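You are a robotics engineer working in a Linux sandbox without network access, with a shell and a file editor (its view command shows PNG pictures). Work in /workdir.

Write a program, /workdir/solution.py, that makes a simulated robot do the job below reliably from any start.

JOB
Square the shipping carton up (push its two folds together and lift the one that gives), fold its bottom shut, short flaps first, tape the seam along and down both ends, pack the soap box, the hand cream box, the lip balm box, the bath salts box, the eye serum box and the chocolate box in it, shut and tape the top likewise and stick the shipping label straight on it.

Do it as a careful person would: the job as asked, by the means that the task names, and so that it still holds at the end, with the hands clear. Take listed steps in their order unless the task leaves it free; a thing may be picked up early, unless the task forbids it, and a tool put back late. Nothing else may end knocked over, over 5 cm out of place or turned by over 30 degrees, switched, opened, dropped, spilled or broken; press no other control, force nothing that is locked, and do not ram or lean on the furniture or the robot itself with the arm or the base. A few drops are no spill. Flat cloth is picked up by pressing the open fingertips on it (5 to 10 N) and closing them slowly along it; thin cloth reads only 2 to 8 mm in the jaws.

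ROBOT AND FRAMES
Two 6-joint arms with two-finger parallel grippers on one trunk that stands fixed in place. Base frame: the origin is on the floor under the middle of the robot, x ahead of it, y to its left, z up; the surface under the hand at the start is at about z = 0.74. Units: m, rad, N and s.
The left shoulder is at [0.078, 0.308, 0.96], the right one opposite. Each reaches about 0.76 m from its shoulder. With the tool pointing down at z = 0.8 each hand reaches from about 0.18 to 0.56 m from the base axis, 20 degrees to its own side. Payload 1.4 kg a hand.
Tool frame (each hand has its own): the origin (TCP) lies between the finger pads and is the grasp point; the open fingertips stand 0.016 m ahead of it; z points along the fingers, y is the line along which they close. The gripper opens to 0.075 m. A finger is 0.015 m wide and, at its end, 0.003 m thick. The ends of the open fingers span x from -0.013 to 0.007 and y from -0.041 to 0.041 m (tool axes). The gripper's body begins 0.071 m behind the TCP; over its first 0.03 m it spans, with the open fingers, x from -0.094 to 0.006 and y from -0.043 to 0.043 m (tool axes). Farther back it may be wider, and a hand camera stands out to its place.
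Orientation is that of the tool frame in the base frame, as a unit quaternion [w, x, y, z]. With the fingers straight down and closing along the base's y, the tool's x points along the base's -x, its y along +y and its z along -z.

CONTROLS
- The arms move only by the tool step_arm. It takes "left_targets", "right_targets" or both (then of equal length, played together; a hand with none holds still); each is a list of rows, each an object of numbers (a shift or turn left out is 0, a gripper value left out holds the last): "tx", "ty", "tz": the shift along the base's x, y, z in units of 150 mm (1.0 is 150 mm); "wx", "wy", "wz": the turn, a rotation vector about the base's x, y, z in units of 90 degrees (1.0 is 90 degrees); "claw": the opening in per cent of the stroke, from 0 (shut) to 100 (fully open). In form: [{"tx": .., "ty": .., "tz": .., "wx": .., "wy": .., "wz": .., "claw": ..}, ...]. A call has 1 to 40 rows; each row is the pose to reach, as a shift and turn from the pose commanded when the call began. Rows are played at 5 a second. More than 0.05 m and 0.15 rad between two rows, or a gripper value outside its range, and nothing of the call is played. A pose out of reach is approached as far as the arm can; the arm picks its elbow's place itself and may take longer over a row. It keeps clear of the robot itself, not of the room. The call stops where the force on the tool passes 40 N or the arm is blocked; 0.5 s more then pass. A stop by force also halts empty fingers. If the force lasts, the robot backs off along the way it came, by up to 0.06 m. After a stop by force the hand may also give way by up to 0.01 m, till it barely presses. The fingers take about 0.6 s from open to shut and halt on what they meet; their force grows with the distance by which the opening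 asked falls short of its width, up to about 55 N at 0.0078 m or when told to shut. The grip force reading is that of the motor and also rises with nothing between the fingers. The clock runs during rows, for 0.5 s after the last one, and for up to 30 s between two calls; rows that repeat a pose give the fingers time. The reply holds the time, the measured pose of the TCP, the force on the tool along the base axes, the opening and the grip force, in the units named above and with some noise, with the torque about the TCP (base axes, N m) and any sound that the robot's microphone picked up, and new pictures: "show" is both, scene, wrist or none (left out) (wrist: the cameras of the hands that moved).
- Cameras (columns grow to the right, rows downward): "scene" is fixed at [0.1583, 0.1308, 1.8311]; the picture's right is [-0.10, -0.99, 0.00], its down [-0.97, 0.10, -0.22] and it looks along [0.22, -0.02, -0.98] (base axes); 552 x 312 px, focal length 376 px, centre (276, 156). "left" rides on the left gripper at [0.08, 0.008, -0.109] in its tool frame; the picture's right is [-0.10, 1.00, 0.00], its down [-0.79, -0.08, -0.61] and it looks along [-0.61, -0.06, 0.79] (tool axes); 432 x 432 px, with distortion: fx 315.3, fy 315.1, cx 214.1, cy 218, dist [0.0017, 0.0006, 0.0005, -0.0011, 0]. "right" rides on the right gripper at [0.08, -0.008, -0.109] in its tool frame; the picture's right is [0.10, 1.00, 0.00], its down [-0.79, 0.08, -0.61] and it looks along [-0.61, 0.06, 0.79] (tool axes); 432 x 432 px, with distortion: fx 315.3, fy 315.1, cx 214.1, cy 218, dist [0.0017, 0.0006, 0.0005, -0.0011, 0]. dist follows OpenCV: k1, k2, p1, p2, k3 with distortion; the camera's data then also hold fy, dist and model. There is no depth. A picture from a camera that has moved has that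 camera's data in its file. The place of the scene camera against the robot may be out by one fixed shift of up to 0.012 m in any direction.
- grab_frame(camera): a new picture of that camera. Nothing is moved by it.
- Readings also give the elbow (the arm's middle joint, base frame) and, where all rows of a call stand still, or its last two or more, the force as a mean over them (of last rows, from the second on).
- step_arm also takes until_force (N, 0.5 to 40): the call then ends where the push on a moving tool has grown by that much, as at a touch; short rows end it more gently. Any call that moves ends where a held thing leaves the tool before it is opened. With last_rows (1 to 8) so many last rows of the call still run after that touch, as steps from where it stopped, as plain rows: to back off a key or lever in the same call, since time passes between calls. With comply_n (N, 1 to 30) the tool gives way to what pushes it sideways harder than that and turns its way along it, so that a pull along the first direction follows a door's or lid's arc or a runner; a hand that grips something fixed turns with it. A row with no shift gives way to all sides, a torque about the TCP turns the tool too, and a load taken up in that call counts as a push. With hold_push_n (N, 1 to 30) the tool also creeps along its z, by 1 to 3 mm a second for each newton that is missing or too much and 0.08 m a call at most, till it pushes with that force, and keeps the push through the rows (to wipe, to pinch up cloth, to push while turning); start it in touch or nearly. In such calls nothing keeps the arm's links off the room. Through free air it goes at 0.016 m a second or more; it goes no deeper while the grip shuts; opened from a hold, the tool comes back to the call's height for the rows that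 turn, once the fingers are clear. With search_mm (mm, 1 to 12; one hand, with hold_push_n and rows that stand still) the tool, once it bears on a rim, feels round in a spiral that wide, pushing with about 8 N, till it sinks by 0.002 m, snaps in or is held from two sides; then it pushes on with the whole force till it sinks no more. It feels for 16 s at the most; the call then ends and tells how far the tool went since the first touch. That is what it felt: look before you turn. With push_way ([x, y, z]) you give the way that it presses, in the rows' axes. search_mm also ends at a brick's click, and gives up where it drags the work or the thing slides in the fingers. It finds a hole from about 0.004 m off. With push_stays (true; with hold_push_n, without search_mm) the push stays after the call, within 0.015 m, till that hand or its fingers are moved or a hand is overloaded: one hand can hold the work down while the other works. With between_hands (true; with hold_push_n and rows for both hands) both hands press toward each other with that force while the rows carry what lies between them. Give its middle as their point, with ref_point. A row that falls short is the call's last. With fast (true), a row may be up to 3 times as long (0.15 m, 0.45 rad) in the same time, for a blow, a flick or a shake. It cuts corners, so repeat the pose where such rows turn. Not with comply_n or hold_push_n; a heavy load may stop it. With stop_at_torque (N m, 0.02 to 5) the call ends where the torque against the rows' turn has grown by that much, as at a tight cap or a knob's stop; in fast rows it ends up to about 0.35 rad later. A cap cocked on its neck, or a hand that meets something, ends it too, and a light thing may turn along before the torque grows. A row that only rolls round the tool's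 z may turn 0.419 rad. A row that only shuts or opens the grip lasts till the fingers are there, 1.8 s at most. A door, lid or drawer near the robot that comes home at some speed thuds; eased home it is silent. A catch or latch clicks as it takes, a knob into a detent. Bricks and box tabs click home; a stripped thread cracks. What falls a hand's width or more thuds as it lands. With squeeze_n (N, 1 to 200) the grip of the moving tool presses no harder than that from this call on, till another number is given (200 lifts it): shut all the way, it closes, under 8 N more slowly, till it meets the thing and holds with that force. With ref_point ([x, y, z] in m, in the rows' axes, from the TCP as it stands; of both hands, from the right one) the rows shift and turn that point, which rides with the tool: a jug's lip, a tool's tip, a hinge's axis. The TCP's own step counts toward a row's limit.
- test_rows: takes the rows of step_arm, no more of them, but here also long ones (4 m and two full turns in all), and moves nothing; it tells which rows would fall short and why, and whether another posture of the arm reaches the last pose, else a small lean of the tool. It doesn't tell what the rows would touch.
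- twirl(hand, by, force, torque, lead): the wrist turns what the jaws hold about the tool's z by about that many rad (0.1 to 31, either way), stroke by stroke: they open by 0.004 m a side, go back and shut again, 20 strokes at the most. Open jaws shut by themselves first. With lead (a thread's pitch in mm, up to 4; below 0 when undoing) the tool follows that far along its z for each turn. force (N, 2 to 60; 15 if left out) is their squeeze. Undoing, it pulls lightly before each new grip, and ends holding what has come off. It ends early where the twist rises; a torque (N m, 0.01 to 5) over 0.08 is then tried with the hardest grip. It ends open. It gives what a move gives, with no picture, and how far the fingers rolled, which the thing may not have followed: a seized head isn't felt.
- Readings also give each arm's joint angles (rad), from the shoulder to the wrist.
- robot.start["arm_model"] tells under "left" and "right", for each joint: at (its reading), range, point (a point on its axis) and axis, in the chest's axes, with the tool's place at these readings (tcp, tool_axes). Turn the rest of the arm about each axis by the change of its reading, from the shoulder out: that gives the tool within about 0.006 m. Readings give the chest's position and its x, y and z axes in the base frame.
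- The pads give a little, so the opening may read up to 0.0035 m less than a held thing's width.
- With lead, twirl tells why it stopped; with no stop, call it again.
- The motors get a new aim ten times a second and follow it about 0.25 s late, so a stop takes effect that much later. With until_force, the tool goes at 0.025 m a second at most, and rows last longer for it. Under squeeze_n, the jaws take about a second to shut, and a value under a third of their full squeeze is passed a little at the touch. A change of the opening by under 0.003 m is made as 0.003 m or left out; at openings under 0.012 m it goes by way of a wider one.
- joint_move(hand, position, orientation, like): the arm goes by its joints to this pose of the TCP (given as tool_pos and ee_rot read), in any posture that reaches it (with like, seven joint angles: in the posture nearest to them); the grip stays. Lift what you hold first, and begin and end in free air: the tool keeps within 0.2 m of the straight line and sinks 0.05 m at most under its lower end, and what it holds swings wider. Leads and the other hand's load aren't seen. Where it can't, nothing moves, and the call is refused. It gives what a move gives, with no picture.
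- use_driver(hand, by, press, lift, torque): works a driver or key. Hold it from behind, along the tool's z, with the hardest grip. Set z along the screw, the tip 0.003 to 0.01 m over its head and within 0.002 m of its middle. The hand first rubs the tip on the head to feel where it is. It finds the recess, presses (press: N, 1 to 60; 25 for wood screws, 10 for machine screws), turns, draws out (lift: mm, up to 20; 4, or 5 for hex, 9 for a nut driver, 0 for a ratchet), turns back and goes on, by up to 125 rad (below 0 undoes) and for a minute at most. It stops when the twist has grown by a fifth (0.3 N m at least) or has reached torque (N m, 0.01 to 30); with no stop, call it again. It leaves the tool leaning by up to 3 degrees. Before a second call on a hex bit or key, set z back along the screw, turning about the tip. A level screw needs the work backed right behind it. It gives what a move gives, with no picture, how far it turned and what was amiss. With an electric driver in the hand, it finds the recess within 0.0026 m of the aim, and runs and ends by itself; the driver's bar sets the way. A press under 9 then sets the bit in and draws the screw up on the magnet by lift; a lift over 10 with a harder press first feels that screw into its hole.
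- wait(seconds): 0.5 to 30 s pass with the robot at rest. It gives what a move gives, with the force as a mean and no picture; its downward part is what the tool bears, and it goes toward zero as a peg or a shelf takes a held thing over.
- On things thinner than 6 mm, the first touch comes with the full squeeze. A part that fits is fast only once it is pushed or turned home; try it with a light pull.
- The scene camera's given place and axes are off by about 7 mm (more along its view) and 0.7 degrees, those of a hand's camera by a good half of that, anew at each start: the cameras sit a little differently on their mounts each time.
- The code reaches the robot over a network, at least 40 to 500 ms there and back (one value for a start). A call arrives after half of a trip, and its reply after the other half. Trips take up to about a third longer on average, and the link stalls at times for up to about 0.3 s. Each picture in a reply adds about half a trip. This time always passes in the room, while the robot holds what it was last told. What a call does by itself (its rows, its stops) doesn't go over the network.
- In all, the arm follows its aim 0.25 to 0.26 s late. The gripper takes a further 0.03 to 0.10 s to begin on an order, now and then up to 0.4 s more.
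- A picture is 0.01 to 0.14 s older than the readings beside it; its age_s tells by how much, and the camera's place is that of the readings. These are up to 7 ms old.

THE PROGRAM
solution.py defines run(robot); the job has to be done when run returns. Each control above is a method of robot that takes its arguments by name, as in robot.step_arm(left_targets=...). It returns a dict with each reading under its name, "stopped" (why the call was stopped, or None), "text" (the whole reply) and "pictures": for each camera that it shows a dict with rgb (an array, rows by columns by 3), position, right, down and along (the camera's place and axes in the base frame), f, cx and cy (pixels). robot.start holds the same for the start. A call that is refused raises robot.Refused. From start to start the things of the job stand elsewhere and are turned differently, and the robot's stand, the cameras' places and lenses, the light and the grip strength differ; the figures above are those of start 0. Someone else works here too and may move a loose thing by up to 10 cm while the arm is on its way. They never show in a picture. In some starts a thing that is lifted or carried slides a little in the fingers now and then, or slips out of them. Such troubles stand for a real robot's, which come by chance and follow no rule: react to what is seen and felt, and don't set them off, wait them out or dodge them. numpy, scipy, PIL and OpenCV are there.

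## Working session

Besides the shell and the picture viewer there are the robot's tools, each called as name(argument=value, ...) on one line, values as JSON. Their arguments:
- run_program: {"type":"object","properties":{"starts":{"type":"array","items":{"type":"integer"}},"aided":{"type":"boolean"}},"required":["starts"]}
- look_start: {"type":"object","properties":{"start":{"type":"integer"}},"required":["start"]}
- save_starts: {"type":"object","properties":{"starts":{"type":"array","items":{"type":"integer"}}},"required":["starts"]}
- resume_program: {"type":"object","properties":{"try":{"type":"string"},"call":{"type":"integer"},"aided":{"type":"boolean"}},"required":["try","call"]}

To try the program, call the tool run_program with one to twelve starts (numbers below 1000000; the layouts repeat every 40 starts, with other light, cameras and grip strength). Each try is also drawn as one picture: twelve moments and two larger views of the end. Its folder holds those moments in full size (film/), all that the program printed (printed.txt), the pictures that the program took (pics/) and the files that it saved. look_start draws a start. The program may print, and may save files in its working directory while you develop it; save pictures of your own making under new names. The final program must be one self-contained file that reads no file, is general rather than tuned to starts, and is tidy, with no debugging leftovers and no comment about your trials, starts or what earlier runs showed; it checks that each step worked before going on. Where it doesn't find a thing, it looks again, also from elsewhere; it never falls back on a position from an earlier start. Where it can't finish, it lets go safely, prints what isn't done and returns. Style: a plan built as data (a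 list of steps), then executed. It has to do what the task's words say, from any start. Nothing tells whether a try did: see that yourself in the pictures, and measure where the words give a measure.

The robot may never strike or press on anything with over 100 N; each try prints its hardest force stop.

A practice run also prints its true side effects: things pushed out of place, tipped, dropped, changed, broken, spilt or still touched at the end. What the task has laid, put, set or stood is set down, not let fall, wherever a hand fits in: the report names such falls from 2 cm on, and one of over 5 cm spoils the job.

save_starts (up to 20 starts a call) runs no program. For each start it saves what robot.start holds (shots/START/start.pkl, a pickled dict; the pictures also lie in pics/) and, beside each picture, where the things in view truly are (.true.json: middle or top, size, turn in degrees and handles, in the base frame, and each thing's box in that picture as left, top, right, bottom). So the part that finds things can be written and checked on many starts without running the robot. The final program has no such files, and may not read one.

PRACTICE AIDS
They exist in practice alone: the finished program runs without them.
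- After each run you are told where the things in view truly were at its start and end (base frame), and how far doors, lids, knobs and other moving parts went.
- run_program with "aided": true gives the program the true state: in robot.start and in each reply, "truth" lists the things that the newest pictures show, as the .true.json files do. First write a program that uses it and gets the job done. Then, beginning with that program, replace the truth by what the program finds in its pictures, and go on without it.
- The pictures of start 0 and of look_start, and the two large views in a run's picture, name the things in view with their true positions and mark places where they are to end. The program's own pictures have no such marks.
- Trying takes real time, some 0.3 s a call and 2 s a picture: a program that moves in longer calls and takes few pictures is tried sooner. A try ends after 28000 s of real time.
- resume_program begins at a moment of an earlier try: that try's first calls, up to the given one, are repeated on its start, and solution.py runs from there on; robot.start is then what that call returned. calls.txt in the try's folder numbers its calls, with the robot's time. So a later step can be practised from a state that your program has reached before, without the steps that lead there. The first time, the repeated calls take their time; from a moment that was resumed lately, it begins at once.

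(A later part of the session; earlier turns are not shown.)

```bash
cd /workdir; cat src/a_base.py src/b_rig.py
```

```text
"""Make up a shipping carton, pack it, tape it and label it, with two arms.

The arms' readings are off by some degrees, so the program first calibrates each arm
against the flat carton and then plans in true coordinates.  The joints are springs of
known stiffness: a force is exerted by commanding a pose beyond the one to stand at.
Things are found by fitting their known shapes to the hand cameras' pictures.

Lengths are in metres, forces in newtons, joint angles in radians, all other angles in degrees.
"""
import itertools
import math
from collections import namedtuple

import cv2
import numpy as np
from scipy.optimize import least_squares
from scipy.spatial.transform import Rotation

HANDS = ("left", "right")
SIDE = {"left": 1, "right": -1}
TABLE = 0.74


class Trouble(Exception):
    """A step did not go as it should."""


# ---------------------------------------------------------------- geometry

def V(*values):
    return np.array(values, float)


def unit(v):
    return v / (np.linalg.norm(v) + 1e-12)


def cosd(angle):
    return math.cos(math.radians(angle))


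def sind(angle):
    return math.sin(math.radians(angle))


def wrap(angle, period=360):
    return (angle + period / 2) % period - period / 2


def mix(a, b, share):
    return a + (b - a) * share


def ramp(x, zero, one):
    return np.clip((x - zero) / (one - zero), 0, 1)


def rotation(vector):
    return cv2.Rodrigues(np.array(vector, float))[0]


def rotation_vector(R):
    return Rotation.from_matrix(R).as_rotvec()


def Rx(angle):
    return rotation((math.radians(angle), 0, 0))


def Ry(angle):
    return rotation((0, math.radians(angle), 0))


def Rz(angle):
    return rotation((0, 0, math.radians(angle)))


def frame(z, y):
    """Axes with this z, and with y as near to the given one as can be."""
    z = unit(z)
    y = unit(y - z * (y @ z))
    return np.stack([np.cross(y, z), y, z], 1)


ZERO, UP = V(0, 0, 0), V(0, 0, 1)
DOWN = Ry(180)


class Place(namedtuple("Place", "x y yaw")):
    """Where a thing stands; called with a point in the thing's own axes, it gives that point."""

    def __call__(self, x=0.0, y=0.0, z=0.0):
        return V(self.x, self.y, 0) + self.axes @ V(x, y, z)

    @property
    def axes(self):
        return Rz(self.yaw)

    def carry(self, points):
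        return points @ self.axes.T + V(self.x, self.y, 0)

    def towards(self, other, share):
        return Place(*mix(V(*self), V(*other), share))

    def distance(self, other):
        return math.hypot(self.x - other.x, self.y - other.y)


# ---------------------------------------------------------------- the arms

SHOULDER_OUT, UPPER_ARM, FOREARM, ELBOW_ZERO = 0.02, 0.264, 0.2523, -0.240
WRIST, TOOL_AHEAD, TOOL_ASIDE = 0.074, 0.1664, 0.044
LOWEST = V(-2.571, -1.524, 0.5, -1.524, 0.047, -2.047)
HIGHEST = V(3.007, 2.047, 3.042, 1.524, 3.095, 2.047)
STIFFNESS = V(80, 80, 80, 10, 10, 10)
TIP = V(0, 0, 0.016)
STROKE = 0.075
CAMERA_EDGE = np.array([(0.1, y, z) for y in (-0.02, 0.02) for z in (-0.1, -0.135)])
HOME = V(0.55, -0.55, 1.85, 1.5, 1.57, 0)
AHEAD = V(0, 0.15, 1.8, 1.19, 1.57, 0)
# How far the joint zeros, the base (shift, turn) and the camera (shift, turn) may be off.
ERROR_SPREAD = np.repeat([0.014, 0.05, 0.015, 0.006, 0.005, 0.006], 3)


class Aim(namedtuple("Aim", "position R ref wrench claw")):
    """A pose of the TCP, the tool point that matters, the wrench to exert, and the opening."""

    @property
    def point(self):
        return self.position + self.R @ self.ref

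    def shifted(self, by):
        return self._replace(position=self.position + by)

    def towards(self, other, share):
        R = rotation(rotation_vector(other.R @ self.R.T) * share) @ self.R
        point = mix(self.position + self.R @ other.ref, other.point, share)
        return other._replace(position=point - R @ other.ref, R=R, wrench=mix(self.wrench, other.wrench, share))


def aim(point, R, force=ZERO, ref=TIP, claw=None):
    """The tool point ref stands at this point and pushes with this force."""
    return Aim(point - R @ ref, R, ref, np.r_[force, np.cross(R @ ref, force)], claw)


def clear_of_shelf(target):
    """The same aim, pitched back as far as the camera needs to miss the shelf that carries the arms."""
    point, R = target.point, target.R
    for _ in range(40):
        corners = point + (CAMERA_EDGE - target.ref) @ R.T
        if not ((corners[:, 0] < 0.19) & (corners[:, 2] < 0.905)).any():
            break
        R = Ry(1) @ R
    return target._replace(position=point - R @ target.ref, R=R)


class Arm:
    """One arm's geometry, and how far its readings are off."""

    def __init__(self, name):
        self.name, self.side = name, SIDE[name]
        self.base = V(0.06, 0.3 * self.side, 0.9602)
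        self.error = np.zeros(len(ERROR_SPREAD))
        self.camera = V(0.08, 0.008 * self.side, -0.109)
        self.sight = unit(V(-0.33, 0, 0.94))
        self.shade = None

    def chain(self, q):
        """The pose that these readings claim, and each joint's axis with a point on it."""
        heading, bend, roll = -self.side * q[0], self.side * (q[4] - math.pi / 2), -self.side * q[5]
        out = V(math.cos(heading), math.sin(heading), 0)
        across = V(-out[1], out[0], 0)

        def link(angle):
            return math.sin(angle) * out + math.cos(angle) * UP

        shoulder = self.base + SHOULDER_OUT * out
        elbow = shoulder + UPPER_ARM * link(q[1])
        wrist = elbow + FOREARM * link(q[1] + q[2] + ELBOW_ZERO)
        pitch = q[1] + q[2] + q[3]
        hand = wrist + WRIST * link(pitch)
        x0 = link(pitch + math.pi / 2)
        z = math.cos(bend) * link(pitch) + math.sin(bend) * across
        y0 = math.cos(bend) * across - math.sin(bend) * link(pitch)
        x, y = math.cos(roll) * x0 + math.sin(roll) * y0, math.cos(roll) * y0 - math.sin(roll) * x0
        axes = [-self.side * UP, across, across, across, -self.side * x0, -self.side * z]
        points = [self.base, shoulder, elbow, wrist, hand, hand]
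        return hand + TOOL_AHEAD * z + TOOL_ASIDE * x, np.array([x, y, z]).T, np.array(axes), np.array(points)

    def jacobian(self, q, ref=ZERO):
        p, R, axes, points = self.chain(q + self.error[:6])
        return np.vstack([np.cross(axes, p + R @ ref - points).T, axes.T])

    def pose(self, q, error=None):
        """Where the tool truly is at these readings."""
        error = self.error if error is None else error
        p, R = self.chain(q + error[:6])[:2]
        turn = rotation(error[9:12])
        return self.base + error[6:9] + turn @ (p - self.base), turn @ R

    def joints(self, p, R):
        """The readings at which the tool truly has this pose, whatever the joints' limits."""
        turn = rotation(self.error[9:12]).T
        R = turn @ R
        x, z = R[:, 0], R[:, 2]
        hand = turn @ (p - self.base - self.error[6:9]) - TOOL_AHEAD * z - TOOL_ASIDE * x
        heading = math.atan2(hand[1], hand[0])
        out = V(math.cos(heading), math.sin(heading), 0)
        bend = math.asin(np.clip(z @ V(-out[1], out[0], 0), -1, 1))
        pitch = (math.atan2(z @ out, z[2]) + 1.14) % (2 * math.pi) - 1.14
        x0 = math.cos(pitch) * out - math.sin(pitch) * UP
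        roll = math.atan2(x @ np.cross(z, x0), x @ x0)
        r, h = hand @ out - SHOULDER_OUT - WRIST * math.sin(pitch), hand[2] - WRIST * math.cos(pitch)
        elbow = math.acos(np.clip((r * r + h * h - UPPER_ARM ** 2 - FOREARM ** 2) / (2 * UPPER_ARM * FOREARM), -1, 1))
        q1 = math.atan2(r, h) - math.atan2(FOREARM * math.sin(elbow), UPPER_ARM + FOREARM * math.cos(elbow))
        q2 = elbow - ELBOW_ZERO
        return V(-self.side * heading, q1, q2, pitch - q1 - q2, math.pi / 2 + self.side * bend,
                 -self.side * roll) - self.error[:6]

    def margin(self, target):
        """How far the joints are from their limits at this aim."""
        q = self.joints(target.position, target.R)
        return min((q - LOWEST).min(), (HIGHEST - q).min())

    def solve(self, target):
        """Readings to stand at and to command.  Where a joint or the room runs out, the tool's lean gives way."""
        target = clear_of_shelf(target)
        q = self.joints(target.position, target.R)
        spring = self.jacobian(np.clip(q, LOWEST, HIGHEST)).T @ target.wrench / STIFFNESS
        low, high = np.maximum(LOWEST, LOWEST - spring), np.minimum(HIGHEST, HIGHEST - spring)
        if ((q < low) | (q > high)).any():
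            weights = V(1, 1, 1, 0.025, 0.025, 0.025)

            def misses(at):
                p, R = self.pose(at)
                return weights * np.r_[p + R @ target.ref - target.point, rotation_vector(R @ target.R.T)]

            q = least_squares(misses, np.clip(q, low + 0.001, high - 0.001), bounds=(low, high), ftol=1e-5, max_nfev=30,
                              jac=lambda at: weights[:, None] * self.jacobian(at, target.ref)).x
        return q, q + spring

    def gaze(self, eye, target, roll=0):
        """An aim with the camera near eye, the target in its clear view, and the wrist so rolled."""
        def misses(q):
            p, R = self.pose(q)
            camera = p + R @ self.camera
            return np.r_[camera - eye, unit(target - camera) - R @ self.sight, 0.05 * (q[5] - math.radians(roll))]

        first = V(-self.side * math.atan2(*(target - self.base)[1::-1]), 0, 1.6, 1.2, 1.57, math.radians(roll))
        q = least_squares(misses, np.clip(first, LOWEST + 0.01, HIGHEST - 0.01), bounds=(LOWEST, HIGHEST), ftol=1e-4).x
        return aim(*self.pose(q), ref=ZERO, claw=STROKE)


class Rig:
    """The robot, moved in true coordinates."""

    def __init__(self, robot):
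        self.robot, self.reading = robot, dict(robot.start)
        self.arms = {hand: Arm(hand) for hand in HANDS}
        self.aims, self.commanded = {}, {}
        self.heard = ""
        for hand in HANDS:
            self.forget(hand)

    def take(self, reply):
        self.reading.update(reply)
        self.heard += " ".join(line for line in reply["text"].split("\n") if "heard" in line)
        return reply

    def read_pose(self, hand):
        w, x, y, z = self.reading[hand + "_ee_rot"]
        return V(*self.reading[hand + "_tool_pos"]), Rotation.from_quat([x, y, z, w]).as_matrix()

    def q(self, hand):
        return np.delete(self.reading[hand + "_joint angles"], 2)

    def pose(self, hand):
        return self.arms[hand].pose(self.q(hand))

    def point(self, hand, ref=TIP):
        p, R = self.pose(hand)
        return p + R @ ref

    def opening(self, hand):
        return self.reading[hand + "_opening"]

    def forget(self, hand):
        """Take the hand to be commanded to where it is, as it is after a stop."""
        self.commanded[hand] = self.read_pose(hand)
        self.aims[hand] = aim(*self.pose(hand), ref=ZERO)

    def play(self, paths, **options):
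        """Play one aim a row for each hand.  Returns why the robot stopped, if it did."""
        poses = {hand: [self.commanded[hand] + (self.aims[hand],)] for hand in paths}
        for targets in zip(*paths.values()):
            new = {hand: self.arms[hand].chain(self.arms[hand].solve(target)[1])[:2] + (target,)
                   for hand, target in zip(paths, targets)}
            legs = {hand: (poses[hand][-1], new[hand][0] - poses[hand][-1][0],
                           rotation_vector(new[hand][1] @ poses[hand][-1][1].T)) for hand in paths}
            count = max(max(1, math.ceil(np.linalg.norm(shift) / 0.048), math.ceil(np.linalg.norm(turn) / 0.145))
                        for _, shift, turn in legs.values())
            for hand, ((p, R, _), shift, turn) in legs.items():
                poses[hand] += [(p + shift * k / count, rotation(turn * k / count) @ R, new[hand][2])
                                for k in range(1, count + 1)]
        for first, last in calls([sum(np.linalg.norm(pose[2].wrench) for pose in row) for row in zip(*poses.values())]):
            rows = {hand + "_targets": [self.row(hand, *pose) for pose in poses[hand][first:last + 1]] for hand in paths}
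            reply = self.take(self.robot.step_arm(**rows, **options))
            if reply["stopped"]:
                for hand in HANDS:
                    self.forget(hand)
                return reply["stopped"]
            for hand in paths:
                p, R, target = poses[hand][last]
                self.commanded[hand], self.aims[hand] = (p, R), target._replace(claw=None)
        return None

    def row(self, hand, p, R, target):
        p0, R0 = self.commanded[hand]
        values = np.r_[(p - p0) / 0.15, rotation_vector(R @ R0.T) / (math.pi / 2)]
        row = dict(zip(("tx", "ty", "tz", "wx", "wy", "wz"), map(float, values)))
        if target.claw is not None:
            row["claw"] = float(np.clip(100 * target.claw / STROKE, 0, 100))
        return row

    def move(self, *stages, step=0.012, may_stop=False, **options):
        """Take the hands in straight lines through stages: dicts of an aim for each hand.

        A stage may set its own "step" (metres a row) and "hold" (rows to stay there).
        """
        hands = [hand for hand in HANDS if any(hand in stage for stage in stages)]
        now, paths = dict(self.aims), {hand: [] for hand in hands}
        for stage in stages:
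            goal = {hand: stage.get(hand, now[hand]) for hand in hands}
            count = max(rows_between(now[hand], goal[hand], stage.get("step", step)) for hand in hands)
            for hand in hands:
                paths[hand] += [now[hand].towards(goal[hand], k / count) for k in range(1, count + 1)]
                paths[hand] += [goal[hand]] * stage.get("hold", 0)
            now.update(goal)
        stopped = self.play(paths, **options)
        if stopped and not may_stop:
            raise Trouble(f"the move was stopped: {stopped}")
        return stopped

    def go(self, hand, *targets, **options):
        return self.move(*({hand: target} for target in targets), **options)

    def swing(self, **goals):
        """Take the hands through free air by turning their joints evenly."""
        ends = {hand: [self.arms[hand].solve(target)[0] for target in (self.aims[hand], goal)]
                for hand, goal in goals.items()}
        count = max(1 + int(np.abs(last - first).max() / 0.09) for first, last in ends.values())
        paths = {}
        for hand, goal in goals.items():
            paths[hand] = []
            for share in np.arange(1, count) / count:
                p, R = self.arms[hand].pose(mix(*ends[hand], share))
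                paths[hand].append(self.aims[hand].towards(goal, share)._replace(position=p, R=R))
            paths[hand].append(goal)
        stopped = self.play(paths)
        if stopped:
            raise Trouble(f"the move was stopped: {stopped}")

    def grip(self, hand, opening, **options):
        self.move({hand: self.aims[hand]._replace(claw=opening), "hold": 2}, **options)

    def settle(self, **targets):
        """Correct the commands by what the hands trail, so that they stand at these aims."""
        for _ in range(2):
            misses = {hand: target.point - self.point(hand, target.ref) for hand, target in targets.items()}
            if max(map(np.linalg.norm, misses.values())) > 0.0012:
                self.move({hand: self.aims[hand].shifted(np.clip(miss, -0.01, 0.01)) for hand, miss in misses.items()})

    def wait(self, seconds):
        self.take(self.robot.wait(seconds=seconds))

    def home(self, hand):
        return aim(*self.arms[hand].pose(HOME), ref=ZERO, claw=STROKE)

    def view(self, hand):
        picture = self.take(self.robot.grab_frame(camera=hand))["pictures"][hand]
        return View(picture, self.arms[hand], self.q(hand), self.read_pose(hand))


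def calls(loads):
    """First and last row of each call.  A call that ends under a heavy load counts as blocked, so cut at light ones."""
    first = 1
    while first < len(loads):
        last = len(loads) - 1
        if last - first >= 40:
            last = min(range(first + 39, first + 9, -1), key=lambda row: max(loads[row], 8))
        yield first, last
        first = last + 1


def rows_between(a, b, step):
    way = np.linalg.norm(b.point - a.position - a.R @ b.ref)
    turn = np.linalg.norm(rotation_vector(b.R @ a.R.T))
    return max(1, math.ceil(way / step), math.ceil(turn / 0.12), math.ceil(np.linalg.norm((b.wrench - a.wrench)[:3]) / 4))
```

```bash
cd /workdir; cat src/c_vision.py src/d_things.py
```

```text
# ---------------------------------------------------------------- seeing

Colour = namedtuple("Colour", "hue width weakest strongest")
Fit = namedtuple("Fit", "x share count")
CORNERS = np.array([(i, j, k) for i in (0, 1) for j in (0, 1) for k in (0, 1)], float)


def block(low, high):
    return V(*low) + CORNERS * (V(*high) - V(*low))


class View:
    """A hand camera's picture, with hue and saturation taken against the grey of hand and table."""

    def __init__(self, picture, arm, q, claimed):
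        self.arm, self.q = arm, q
        p, R = claimed
        axes = Rotation.from_matrix(np.array([picture[k] for k in ("right", "down", "along")]).T).as_matrix()
        self.mount = R.T @ (V(*picture["position"]) - p), R.T @ axes
        self.focal, self.centre = V(picture["f"], picture.get("fy", picture["f"])), V(picture["cx"], picture["cy"])
        logs = np.log(cv2.GaussianBlur(picture["rgb"].astype(np.float32), (0, 0), 0.7) + 6)
        self.light = np.exp(logs.mean(-1)) - 6
        chroma = logs[..., ::2] - logs[..., 1:2]
        grey = np.median(chroma[-32:].reshape(-1, 2), 0) + V(-0.015, 0.015)
        plain = (np.linalg.norm(chroma - grey, axis=-1) < 0.08) & (self.light > 100)
        if plain.sum() > 3000:
            grey = np.median(chroma[plain], 0)
        chroma -= grey
        self.saturation = np.linalg.norm(chroma, axis=-1)
        self.hue = np.degrees(np.arctan2(chroma[..., 1], chroma[..., 0]))

    def camera(self, error=None):
        error = self.arm.error if error is None else error
        p, R = self.arm.pose(self.q, error)
        return p + R @ (self.mount[0] + error[12:15]), R @ rotation(error[15:18]) @ self.mount[1]

    def project(self, points, camera=None):
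        position, axes = camera or self.camera()
        local = (points - position) @ axes
        return local[..., :2] / np.maximum(local[..., 2:], 0.02) * self.focal + self.centre

    def on_level(self, pixel, z):
        """Where the ray through this pixel meets that height."""
        position, axes = self.camera()
        ray = axes @ np.r_[(pixel - self.centre) / self.focal, 1]
        return position + ray * (z - position[2]) / min(ray[2], -0.05)

    def masked(self, image):
        """The image with NaN where the open fingers hide the view."""
        image = image.astype(np.float32)
        if self.arm.shade is not None:
            image[self.arm.shade] = np.nan
        return image

    def showing(self, colour):
        """For each pixel, from 0 to 1, whether it has this colour."""
        off = np.abs(wrap(self.hue - colour.hue))
        return self.masked(ramp(off, 1.3 * colour.width, 0.7 * colour.width)
                           * ramp(self.saturation, 0.5 * colour.weakest, 1.5 * colour.weakest)
                           * ramp(self.saturation, 1.1 * colour.strongest, 0.9 * colour.strongest))

    def showing_pale(self, colour):
        """The same, with the patches next to it that are so bright that their colour is washed out."""
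        image = self.showing(colour)
        around = cv2.medianBlur(np.uint8(np.clip(self.light, 0, 255)), 121)
        near = cv2.dilate(cv2.erode(np.uint8(image > 0.5), np.ones((3, 3))), np.ones((35, 35)))
        return np.maximum(image, np.float32(near * ramp(self.light - around, 10, 30) * ramp(self.light, 205, 225)))

    def sample(self, image, points):
        """The image's values where these points show; NaN where they are not in view."""
        pixels = self.project(np.reshape(points, (-1, 1, 3))).astype(np.float32)
        return cv2.remap(image, pixels, None, cv2.INTER_LINEAR, borderValue=np.nan)[:, 0]


def raster(solids, shape, scale=1.0):
    """The silhouette of projected convex solids."""
    mask = np.zeros(shape, np.uint8)
    for corners in np.round(((np.clip(solids, -4000, 4000) + 0.5) * scale - 0.5) * 16).astype(np.int32):
        cv2.fillConvexPoly(mask, cv2.convexHull(corners), 1, shift=4)
    return mask


def between(solids, samples):
    k, i, j = samples[:, :3].astype(int).T
    return mix(solids[k, i], solids[k, j], samples[:, 3:4])


def outline(solids, shape, gap):
    """Samples along a silhouette; each is a solid, two of its corners, a share, and the outward normal."""
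    samples = [np.zeros((0, 6))]
    for k, corners in enumerate(solids):
        hull = cv2.convexHull(corners.astype(np.float32), returnPoints=False)[:, 0]
        for i, j in zip(hull, np.roll(hull, -1)):
            way = corners[j] - corners[i]
            count = int(np.linalg.norm(way) / gap)
            if 0 < count < 500:
                normal = unit(V(way[1], -way[0]))
                normal *= np.sign(normal @ (corners[i] - corners.mean(0)) + 1e-9)
                samples.append(np.c_[np.tile([k, i, j], (count, 1)), (np.arange(count) + 0.5) / count,
                                     np.tile(normal, (count, 1))])
    samples = np.vstack(samples)
    pixels = between(solids, samples)
    samples = samples[((pixels > 4) & (pixels < V(*shape[::-1]) - 5)).all(1)]
    outside = np.round(between(solids, samples) + 1.6 * samples[:, 4:]).astype(int)
    return samples[raster(solids, shape)[outside[:, 1], outside[:, 0]] == 0]


def edges(image, pixels, normals, reach):
    """Along each normal: how far off the best step out of the colour is, whether there is one, and whether in view."""
    if not len(pixels):
        return np.zeros(0), np.zeros(0, bool), np.zeros(0, bool)
    width, size = 3, 2 * reach + 1
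    ways = np.arange(-reach - width, reach + width + 1)
    places = (pixels[:, None] + ways[None, :, None] * normals[:, None]).astype(np.float32)
    values = cv2.remap(image, places, None, cv2.INTER_LINEAR, borderValue=np.nan)
    steps = sum(values[:, width - k:width - k + size] - values[:, width + k:width + k + size]
                for k in range(1, width + 1)) / width
    in_view, steps, rows = ~np.isnan(steps[:, reach]), np.nan_to_num(steps), np.arange(len(pixels))
    best = (steps * (1 - 0.3 * np.abs(np.arange(size) - reach) / reach)).argmax(1)
    around = np.clip(best[:, None] + np.arange(-2, 3), 0, size - 1)
    weights = np.maximum(steps[rows[:, None], around] - 0.5 * steps[rows, best][:, None], 0) + 1e-9
    return (around * weights).sum(1) / weights.sum(1) - reach, steps[rows, best] > 0.45, in_view


def fit_outline(x, mean, spread, scene, images, reaches, gap=7, more=lambda x: np.zeros(0)):
    """Fit x so that the solids scene(x), projected into each image, have that image's outline.

    mean and spread are the prior; more(x) gives further misses, in pixels.
    """
    x, share, count = V(*x), 0.0, 0
    for reach in reaches:
        found, in_view = [], 0
        for solids, image in zip(scene(x), images):
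            samples = outline(solids, image.shape, gap)
            pixels, normals = between(solids, samples), samples[:, 4:]
            offsets, good, seen = edges(image, pixels, normals, reach)
            found.append((samples[good], ((pixels * normals).sum(1) + offsets)[good]))
            in_view += seen.sum()

        def misses(at):
            return np.concatenate([(between(solids, samples) * samples[:, 4:]).sum(1) - goal
                                   for solids, (samples, goal) in zip(scene(at), found)] + [more(at)])

        miss, scale, change = misses(x), max(1.0, reach / 4), np.zeros(len(x))
        J = np.stack([(misses(x + 1e-3 * way) - miss) * 1e3 for way in np.diag(spread)], 1)
        for _ in range(6):
            weights = 0.25 / (scale + (miss + J @ change) ** 2 / scale) ** 2
            weights[len(miss) - len(more(x)):] = 0.5
            change = -np.linalg.solve(J.T @ (weights[:, None] * J) + np.eye(len(x)),
                                      J.T @ (weights * miss) + (x - mean) / spread)
        x = x + change * spread
        count = int((np.abs(miss + J @ change) < 2.5).sum())
        share = count / max(in_view, 1)
    return Fit(x, share, count)


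def fit_area(seeds, steps, scene, images):
    """The x, near the best of the seeds, whose silhouette covers most of the colour and least else."""
    gains = [cv2.resize(np.nan_to_num(2 * image - 1), None, fx=0.25, fy=0.25, interpolation=cv2.INTER_AREA)
             for image in images]

    def score(x):
        return sum((gain * raster(solids, gain.shape, 0.25)).sum() for solids, gain in zip(scene(x), gains))

    x = max((V(*seed) for seed in seeds), key=score)
    ways = [way for way in np.vstack([np.diag(steps), -np.diag(steps)]) if way.any()]
    best = score(x)
    for scale in (1, 0.5, 0.25, 0.125):
        for _ in range(12):
            before = best
            for way in ways:
                trial = score(x + scale * way)
                if trial > best:
                    x, best = x + scale * way, trial
            if best == before:
                break
    return x


def blobs(views, images, z, region, least=60):
    """Middles, at this height, of the biggest patches of a colour within (x0, x1, y0, y1)."""
    found = []
    for view, image in zip(views, images):
        _, _, stats, middles = cv2.connectedComponentsWithStats((image > 0.5).astype(np.uint8))
        for area, middle in zip(stats[1:, cv2.CC_STAT_AREA], middles[1:]):
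            if area > least:
                x, y, _ = view.on_level(middle, z)
                if region[0] < x < region[1] and region[2] < y < region[3]:
                    found.append((area, x, y))
    return [(x, y) for _, x, y in sorted(found, reverse=True)[:5]]


def locate(views, images, solids, seeds, steps, spread, mean=None, gap=5):
    """Fit the parameters of solids(x) to these images, coarsely from the seeds and then finely."""
    if not len(seeds):
        return Fit(None, 0.0, 0)
    cameras = [view.camera() for view in views]

    def scene(x):
        shape = solids(x)
        return [view.project(shape, camera) for view, camera in zip(views, cameras)]

    x = fit_area(seeds, steps, scene, images)
    return fit_outline(x, x if mean is None else mean, V(*spread), scene, images, (12, 8, 5, 4), gap)


def fingertips(views):
    """What the open fingers hide in these views, and the pixels of their two tips."""
    brightest = np.max([view.light for view in views], 0)
    _, labels = cv2.connectedComponents((brightest < 0.62 * np.median(brightest[:150])).astype(np.uint8))
    shade = np.isin(labels, [labels[310, 70], labels[310, 370], labels[420, 216]]) & (labels > 0)
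    p, R = views[0].arm.pose(views[0].q)
    tips = []
    for column, row in views[0].project(FINGERTIPS @ R.T + p).astype(int):
        rows, columns = np.nonzero(shade[row - 28:row + 28, column - 25:column + 25])
        if not len(rows) or rows.min() == 0:
            raise Trouble("the fingertips do not stand out in the pictures")
        tips.append((column - 25 + columns[rows < rows.min() + 3].mean(), row - 28 + rows.min()))
    return cv2.dilate(shade.astype(np.uint8), np.ones((9, 9))) > 0, np.array(tips)


def gap(points, solid):
    """How far the nearest of the points is from a solid, seen from above; below zero inside it."""
    hull = cv2.convexHull(np.float32(solid[:, :2] * 1000))
    return -max(cv2.pointPolygonTest(hull, (1000 * float(p[0]), 1000 * float(p[1])), True) for p in points) / 1000


# ---------------------------------------------------------------- the things

CARD = Colour(-58, 16, 0.19, 0.62)
FINGERTIPS = np.array([(0.005, -0.039, 0.016), (0.005, 0.039, 0.016)])
CARD_THICKNESS = 0.0035


def flat_panel(y0, y1, z0, z1, half):
    corners = block((-half, y0, TABLE), (half, y1, TABLE + CARD_THICKNESS))
    corners[:, 2] += np.where(CORNERS[:, 1] > 0, z1, z0)
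    return corners


# The flat carton: each wall, and the same again with its two flaps.  Its folds are at y = -0.185 and 0.185.
FLAT = np.array([flat_panel(y0 + inset, y1 - inset, z0, z1, half)
                 for y0, y1, z0, z1, flaps in ((-0.035, 0.185, 0, 0, 0.1235), (-0.185, -0.035, 0.005, 0, 0.1192),
                                               (0.035, 0.185, 0.006, 0.0035, 0.1192),
                                               (-0.185, 0.035, 0.006, 0.006, 0.1235))
                 for inset, half in ((-0.001, 0.048), (0.0028, flaps))])


def find_flat(views):
    images = [view.showing(CARD) for view in views]
    seeds = [(x, y, yaw) for x, y in blobs(views, images, TABLE, (0.15, 0.7, -0.4, 0.4), 1500)
             for yaw in (-45, -20, 0, 20, 45)]
    return locate(views, images, lambda x: Place(*x).carry(FLAT), seeds, (0.03, 0.03, 10), (0.05, 0.05, 20), gap=7)


def fit_arms(views, flat):
    """Both arms' errors and the flat carton's place, from its outline in all these views."""
    arms = {view.arm.name: view.arm for view in views}
    size, tips = len(ERROR_SPREAD), {}
    for hand, arm in arms.items():
        arm.error = np.zeros(size)
        own = [view for view in views if view.arm is arm]
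        arm.shade, pixels = fingertips(own)
        tips[hand] = own[0], pixels

    def error(x, hand):
        return x[3:].reshape(2, size)[HANDS.index(hand)]

    def scene(x):
        shape = Place(*x[:3]).carry(FLAT)
        return [view.project(shape, view.camera(error(x, view.arm.name))) for view in views]

    def other_misses(x):
        """The fingertips have to show where they do, and straight ahead the TCP is about where it is read."""
        misses = []
        for hand, (view, pixels) in tips.items():
            arm = arms[hand]
            p, R = arm.pose(view.q, error(x, hand))
            misses += list(view.project(FINGERTIPS @ R.T + p, view.camera(error(x, hand))) - pixels)
            misses.append((arm.pose(AHEAD, error(x, hand))[0] - arm.chain(AHEAD)[0]) / 0.002)
        return np.concatenate(misses)

    mean = np.r_[flat, np.zeros(2 * size)]
    fit = fit_outline(mean, mean, np.r_[0.1, 0.1, 30, ERROR_SPREAD, ERROR_SPREAD], scene,
                      [view.showing(CARD) for view in views], (50, 40, 25, 15, 8, 5, 4), more=other_misses)
    for hand, arm in arms.items():
        arm.error = error(fit.x, hand)
    return fit


# The standing carton in its own axes: y runs along the seam, the far side is at +x.
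HALF_LENGTH, HALF_WIDTH = 0.11, 0.075
HINGE_BOTTOM_UP, HINGE_TOP_UP = 0.912, 0.840
Carton = namedtuple("Carton", "place skew flaps lying", defaults=[False])


def carton_solids(x, hinge, lying=False):
    """Walls and upper flaps for x: place, skew, and how far the left, right, far and near flaps lean in."""
    along, across = V(0, 1, 0), Rz(x[3]) @ V(1, 0, 0)
    sides = ((HALF_LENGTH * along, across, HALF_WIDTH, 0.071), (-HALF_LENGTH * along, -across, HALF_WIDTH, 0.071),
             (HALF_WIDTH * across, -along, HALF_LENGTH, 0.075), (-HALF_WIDTH * across, along, HALF_LENGTH, 0.075))
    u, v, w = CORNERS.T[:, :, None]
    solids = []
    for (middle, way, half, length), lean in zip(sides, x[4:]):
        out, middle = V(-way[1], way[0], 0), middle + hinge * UP
        solids.append(middle + (2 * u - 1) * (half + 0.002) * way + v * CARD_THICKNESS * out + w * (TABLE - hinge) * UP)
        rise, face = cosd(lean) * UP - sind(lean) * out, cosd(lean) * out + sind(lean) * UP
        solids.append(middle + (2 * u - 1) * (half - 0.0028) * way + v * CARD_THICKNESS * face + w * length * rise)
    solids = np.array(solids)
    if lying:
        solids = (solids - 0.8635 * UP) @ Ry(90) + (TABLE + HALF_WIDTH * across[0] + CARD_THICKNESS) * UP
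    return Place(*x[:3]).carry(solids)


def find_carton(views, hinge, expected, far=False):
    """The opened carton, looked for near where and how it is expected, or else far around."""
    images = [view.showing(CARD) for view in views]
    mean = V(*expected.place, expected.skew, *expected.flaps)
    shifts, turns = ((-0.1, -0.05, 0, 0.05, 0.1), (-60, -30, 0, 30, 60, 90)) if far else ((0,), (0,))
    seeds = [mean + V(x, y, yaw, 0, 0, 0, 0, 0) for x in shifts for y in shifts for yaw in turns]
    return locate(views, images, lambda x: carton_solids(x, hinge, expected.lying), seeds,
                  (0.015, 0.015, 8, 0, 0, 0, 0, 0), (0.02, 0.02, 15, 5, 12, 12, 12, 12))


Box = namedtuple("Box", "name length width height colour")
BOXES = [Box("soap box", 0.078, 0.052, 0.028, Colour(11, 24, 0.075, 0.45)),
         Box("hand cream box", 0.095, 0.040, 0.030, Colour(-131, 20, 0.13, 2)),
         Box("lip balm box", 0.072, 0.030, 0.024, Colour(-83, 11, 0.3, 2)),
         Box("bath salts box", 0.075, 0.050, 0.032, Colour(61, 20, 0.13, 2)),
         Box("eye serum box", 0.085, 0.032, 0.032, Colour(139, 18, 0.14, 2)),
         Box("chocolate box", 0.085, 0.054, 0.022, Colour(5, 16, 0.36, 3))]


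def box_solid(box):
    return block((-box.length / 2, -box.width / 2, 0), (box.length / 2, box.width / 2, box.height))


def find_box(views, box, region, floor=TABLE):
    """Place of a box that lies flat within (x0, x1, y0, y1), with its length along its own x."""
    images = [view.showing_pale(box.colour) for view in views]
    solid = box_solid(box)[None] + floor * UP
    seeds = [(x, y, yaw) for x, y in blobs(views, images, floor + 0.7 * box.height, region)
             for yaw in range(-75, 91, 15)]
    return locate(views, images, lambda x: Place(*x).carry(solid), seeds, (0.008, 0.008, 8), (0.02, 0.02, 20), gap=4)


def disc(x, y, radius, z):
    angles = np.arange(8) * math.pi / 4
    return np.c_[x + radius * np.cos(angles), y + radius * np.sin(angles), np.full(8, z)]


# The tape gun in its own axes, as it lies on its side: x runs from the butt to the roller.
GUN_BLUE = Colour(134, 18, 0.22, 2)
GUN_LEVEL = 0.767
GUN_HANDLE, GUN_HUB = block((-0.152, -0.028, 0.7515), (-0.025, -0.008, 0.7825)), disc(0.035, 0.011, 0.0368, 0.7914)


def find_gun(views, region):
    images = [view.showing(GUN_BLUE) for view in views]
    solids = np.array([GUN_HANDLE, GUN_HUB])
    seeds = [(*(V(x, y, 0) - Rz(yaw) @ solid.mean(0))[:2], yaw) for x, y in blobs(views, images, 0.785, region, 300)
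             for solid in solids for yaw in range(-90, 61, 10)]
    return locate(views, images, lambda x: Place(*x).carry(solids), seeds, (0.01, 0.01, 5), (0.02, 0.02, 20))


GUN_ROLL = np.vstack([disc(0.035, 0.011, 0.059, z) for z in (TABLE, 0.792)])
LABEL_LEVEL = 0.815
LABEL = block((-0.057, -0.038, 0), (0.057, 0.038, 0.0001))


def whiteness(view, level):
    """Plain and nearly as bright as the brightest of the points at this level."""
    plain = view.saturation < 0.14
    top = np.percentile(view.light[plain], level)
    return view.masked(ramp(view.light, 0.74 * top, 0.9 * top) * plain)


def find_label(views, region, z=LABEL_LEVEL):
    images = []
    for view in views:
        white = whiteness(view, 99)
        images.append(view.masked(cv2.morphologyEx(np.nan_to_num(white), cv2.MORPH_CLOSE, np.ones((9, 9)))))
    seeds = [(x, y, yaw) for x, y in blobs(views, images, z, region, 500) for yaw in range(-60, 61, 15)]
    solid = LABEL[None] + z * UP
    return locate(views, images, lambda x: Place(*x).carry(solid), seeds, (0.01, 0.01, 6), (0.02, 0.02, 20))
```

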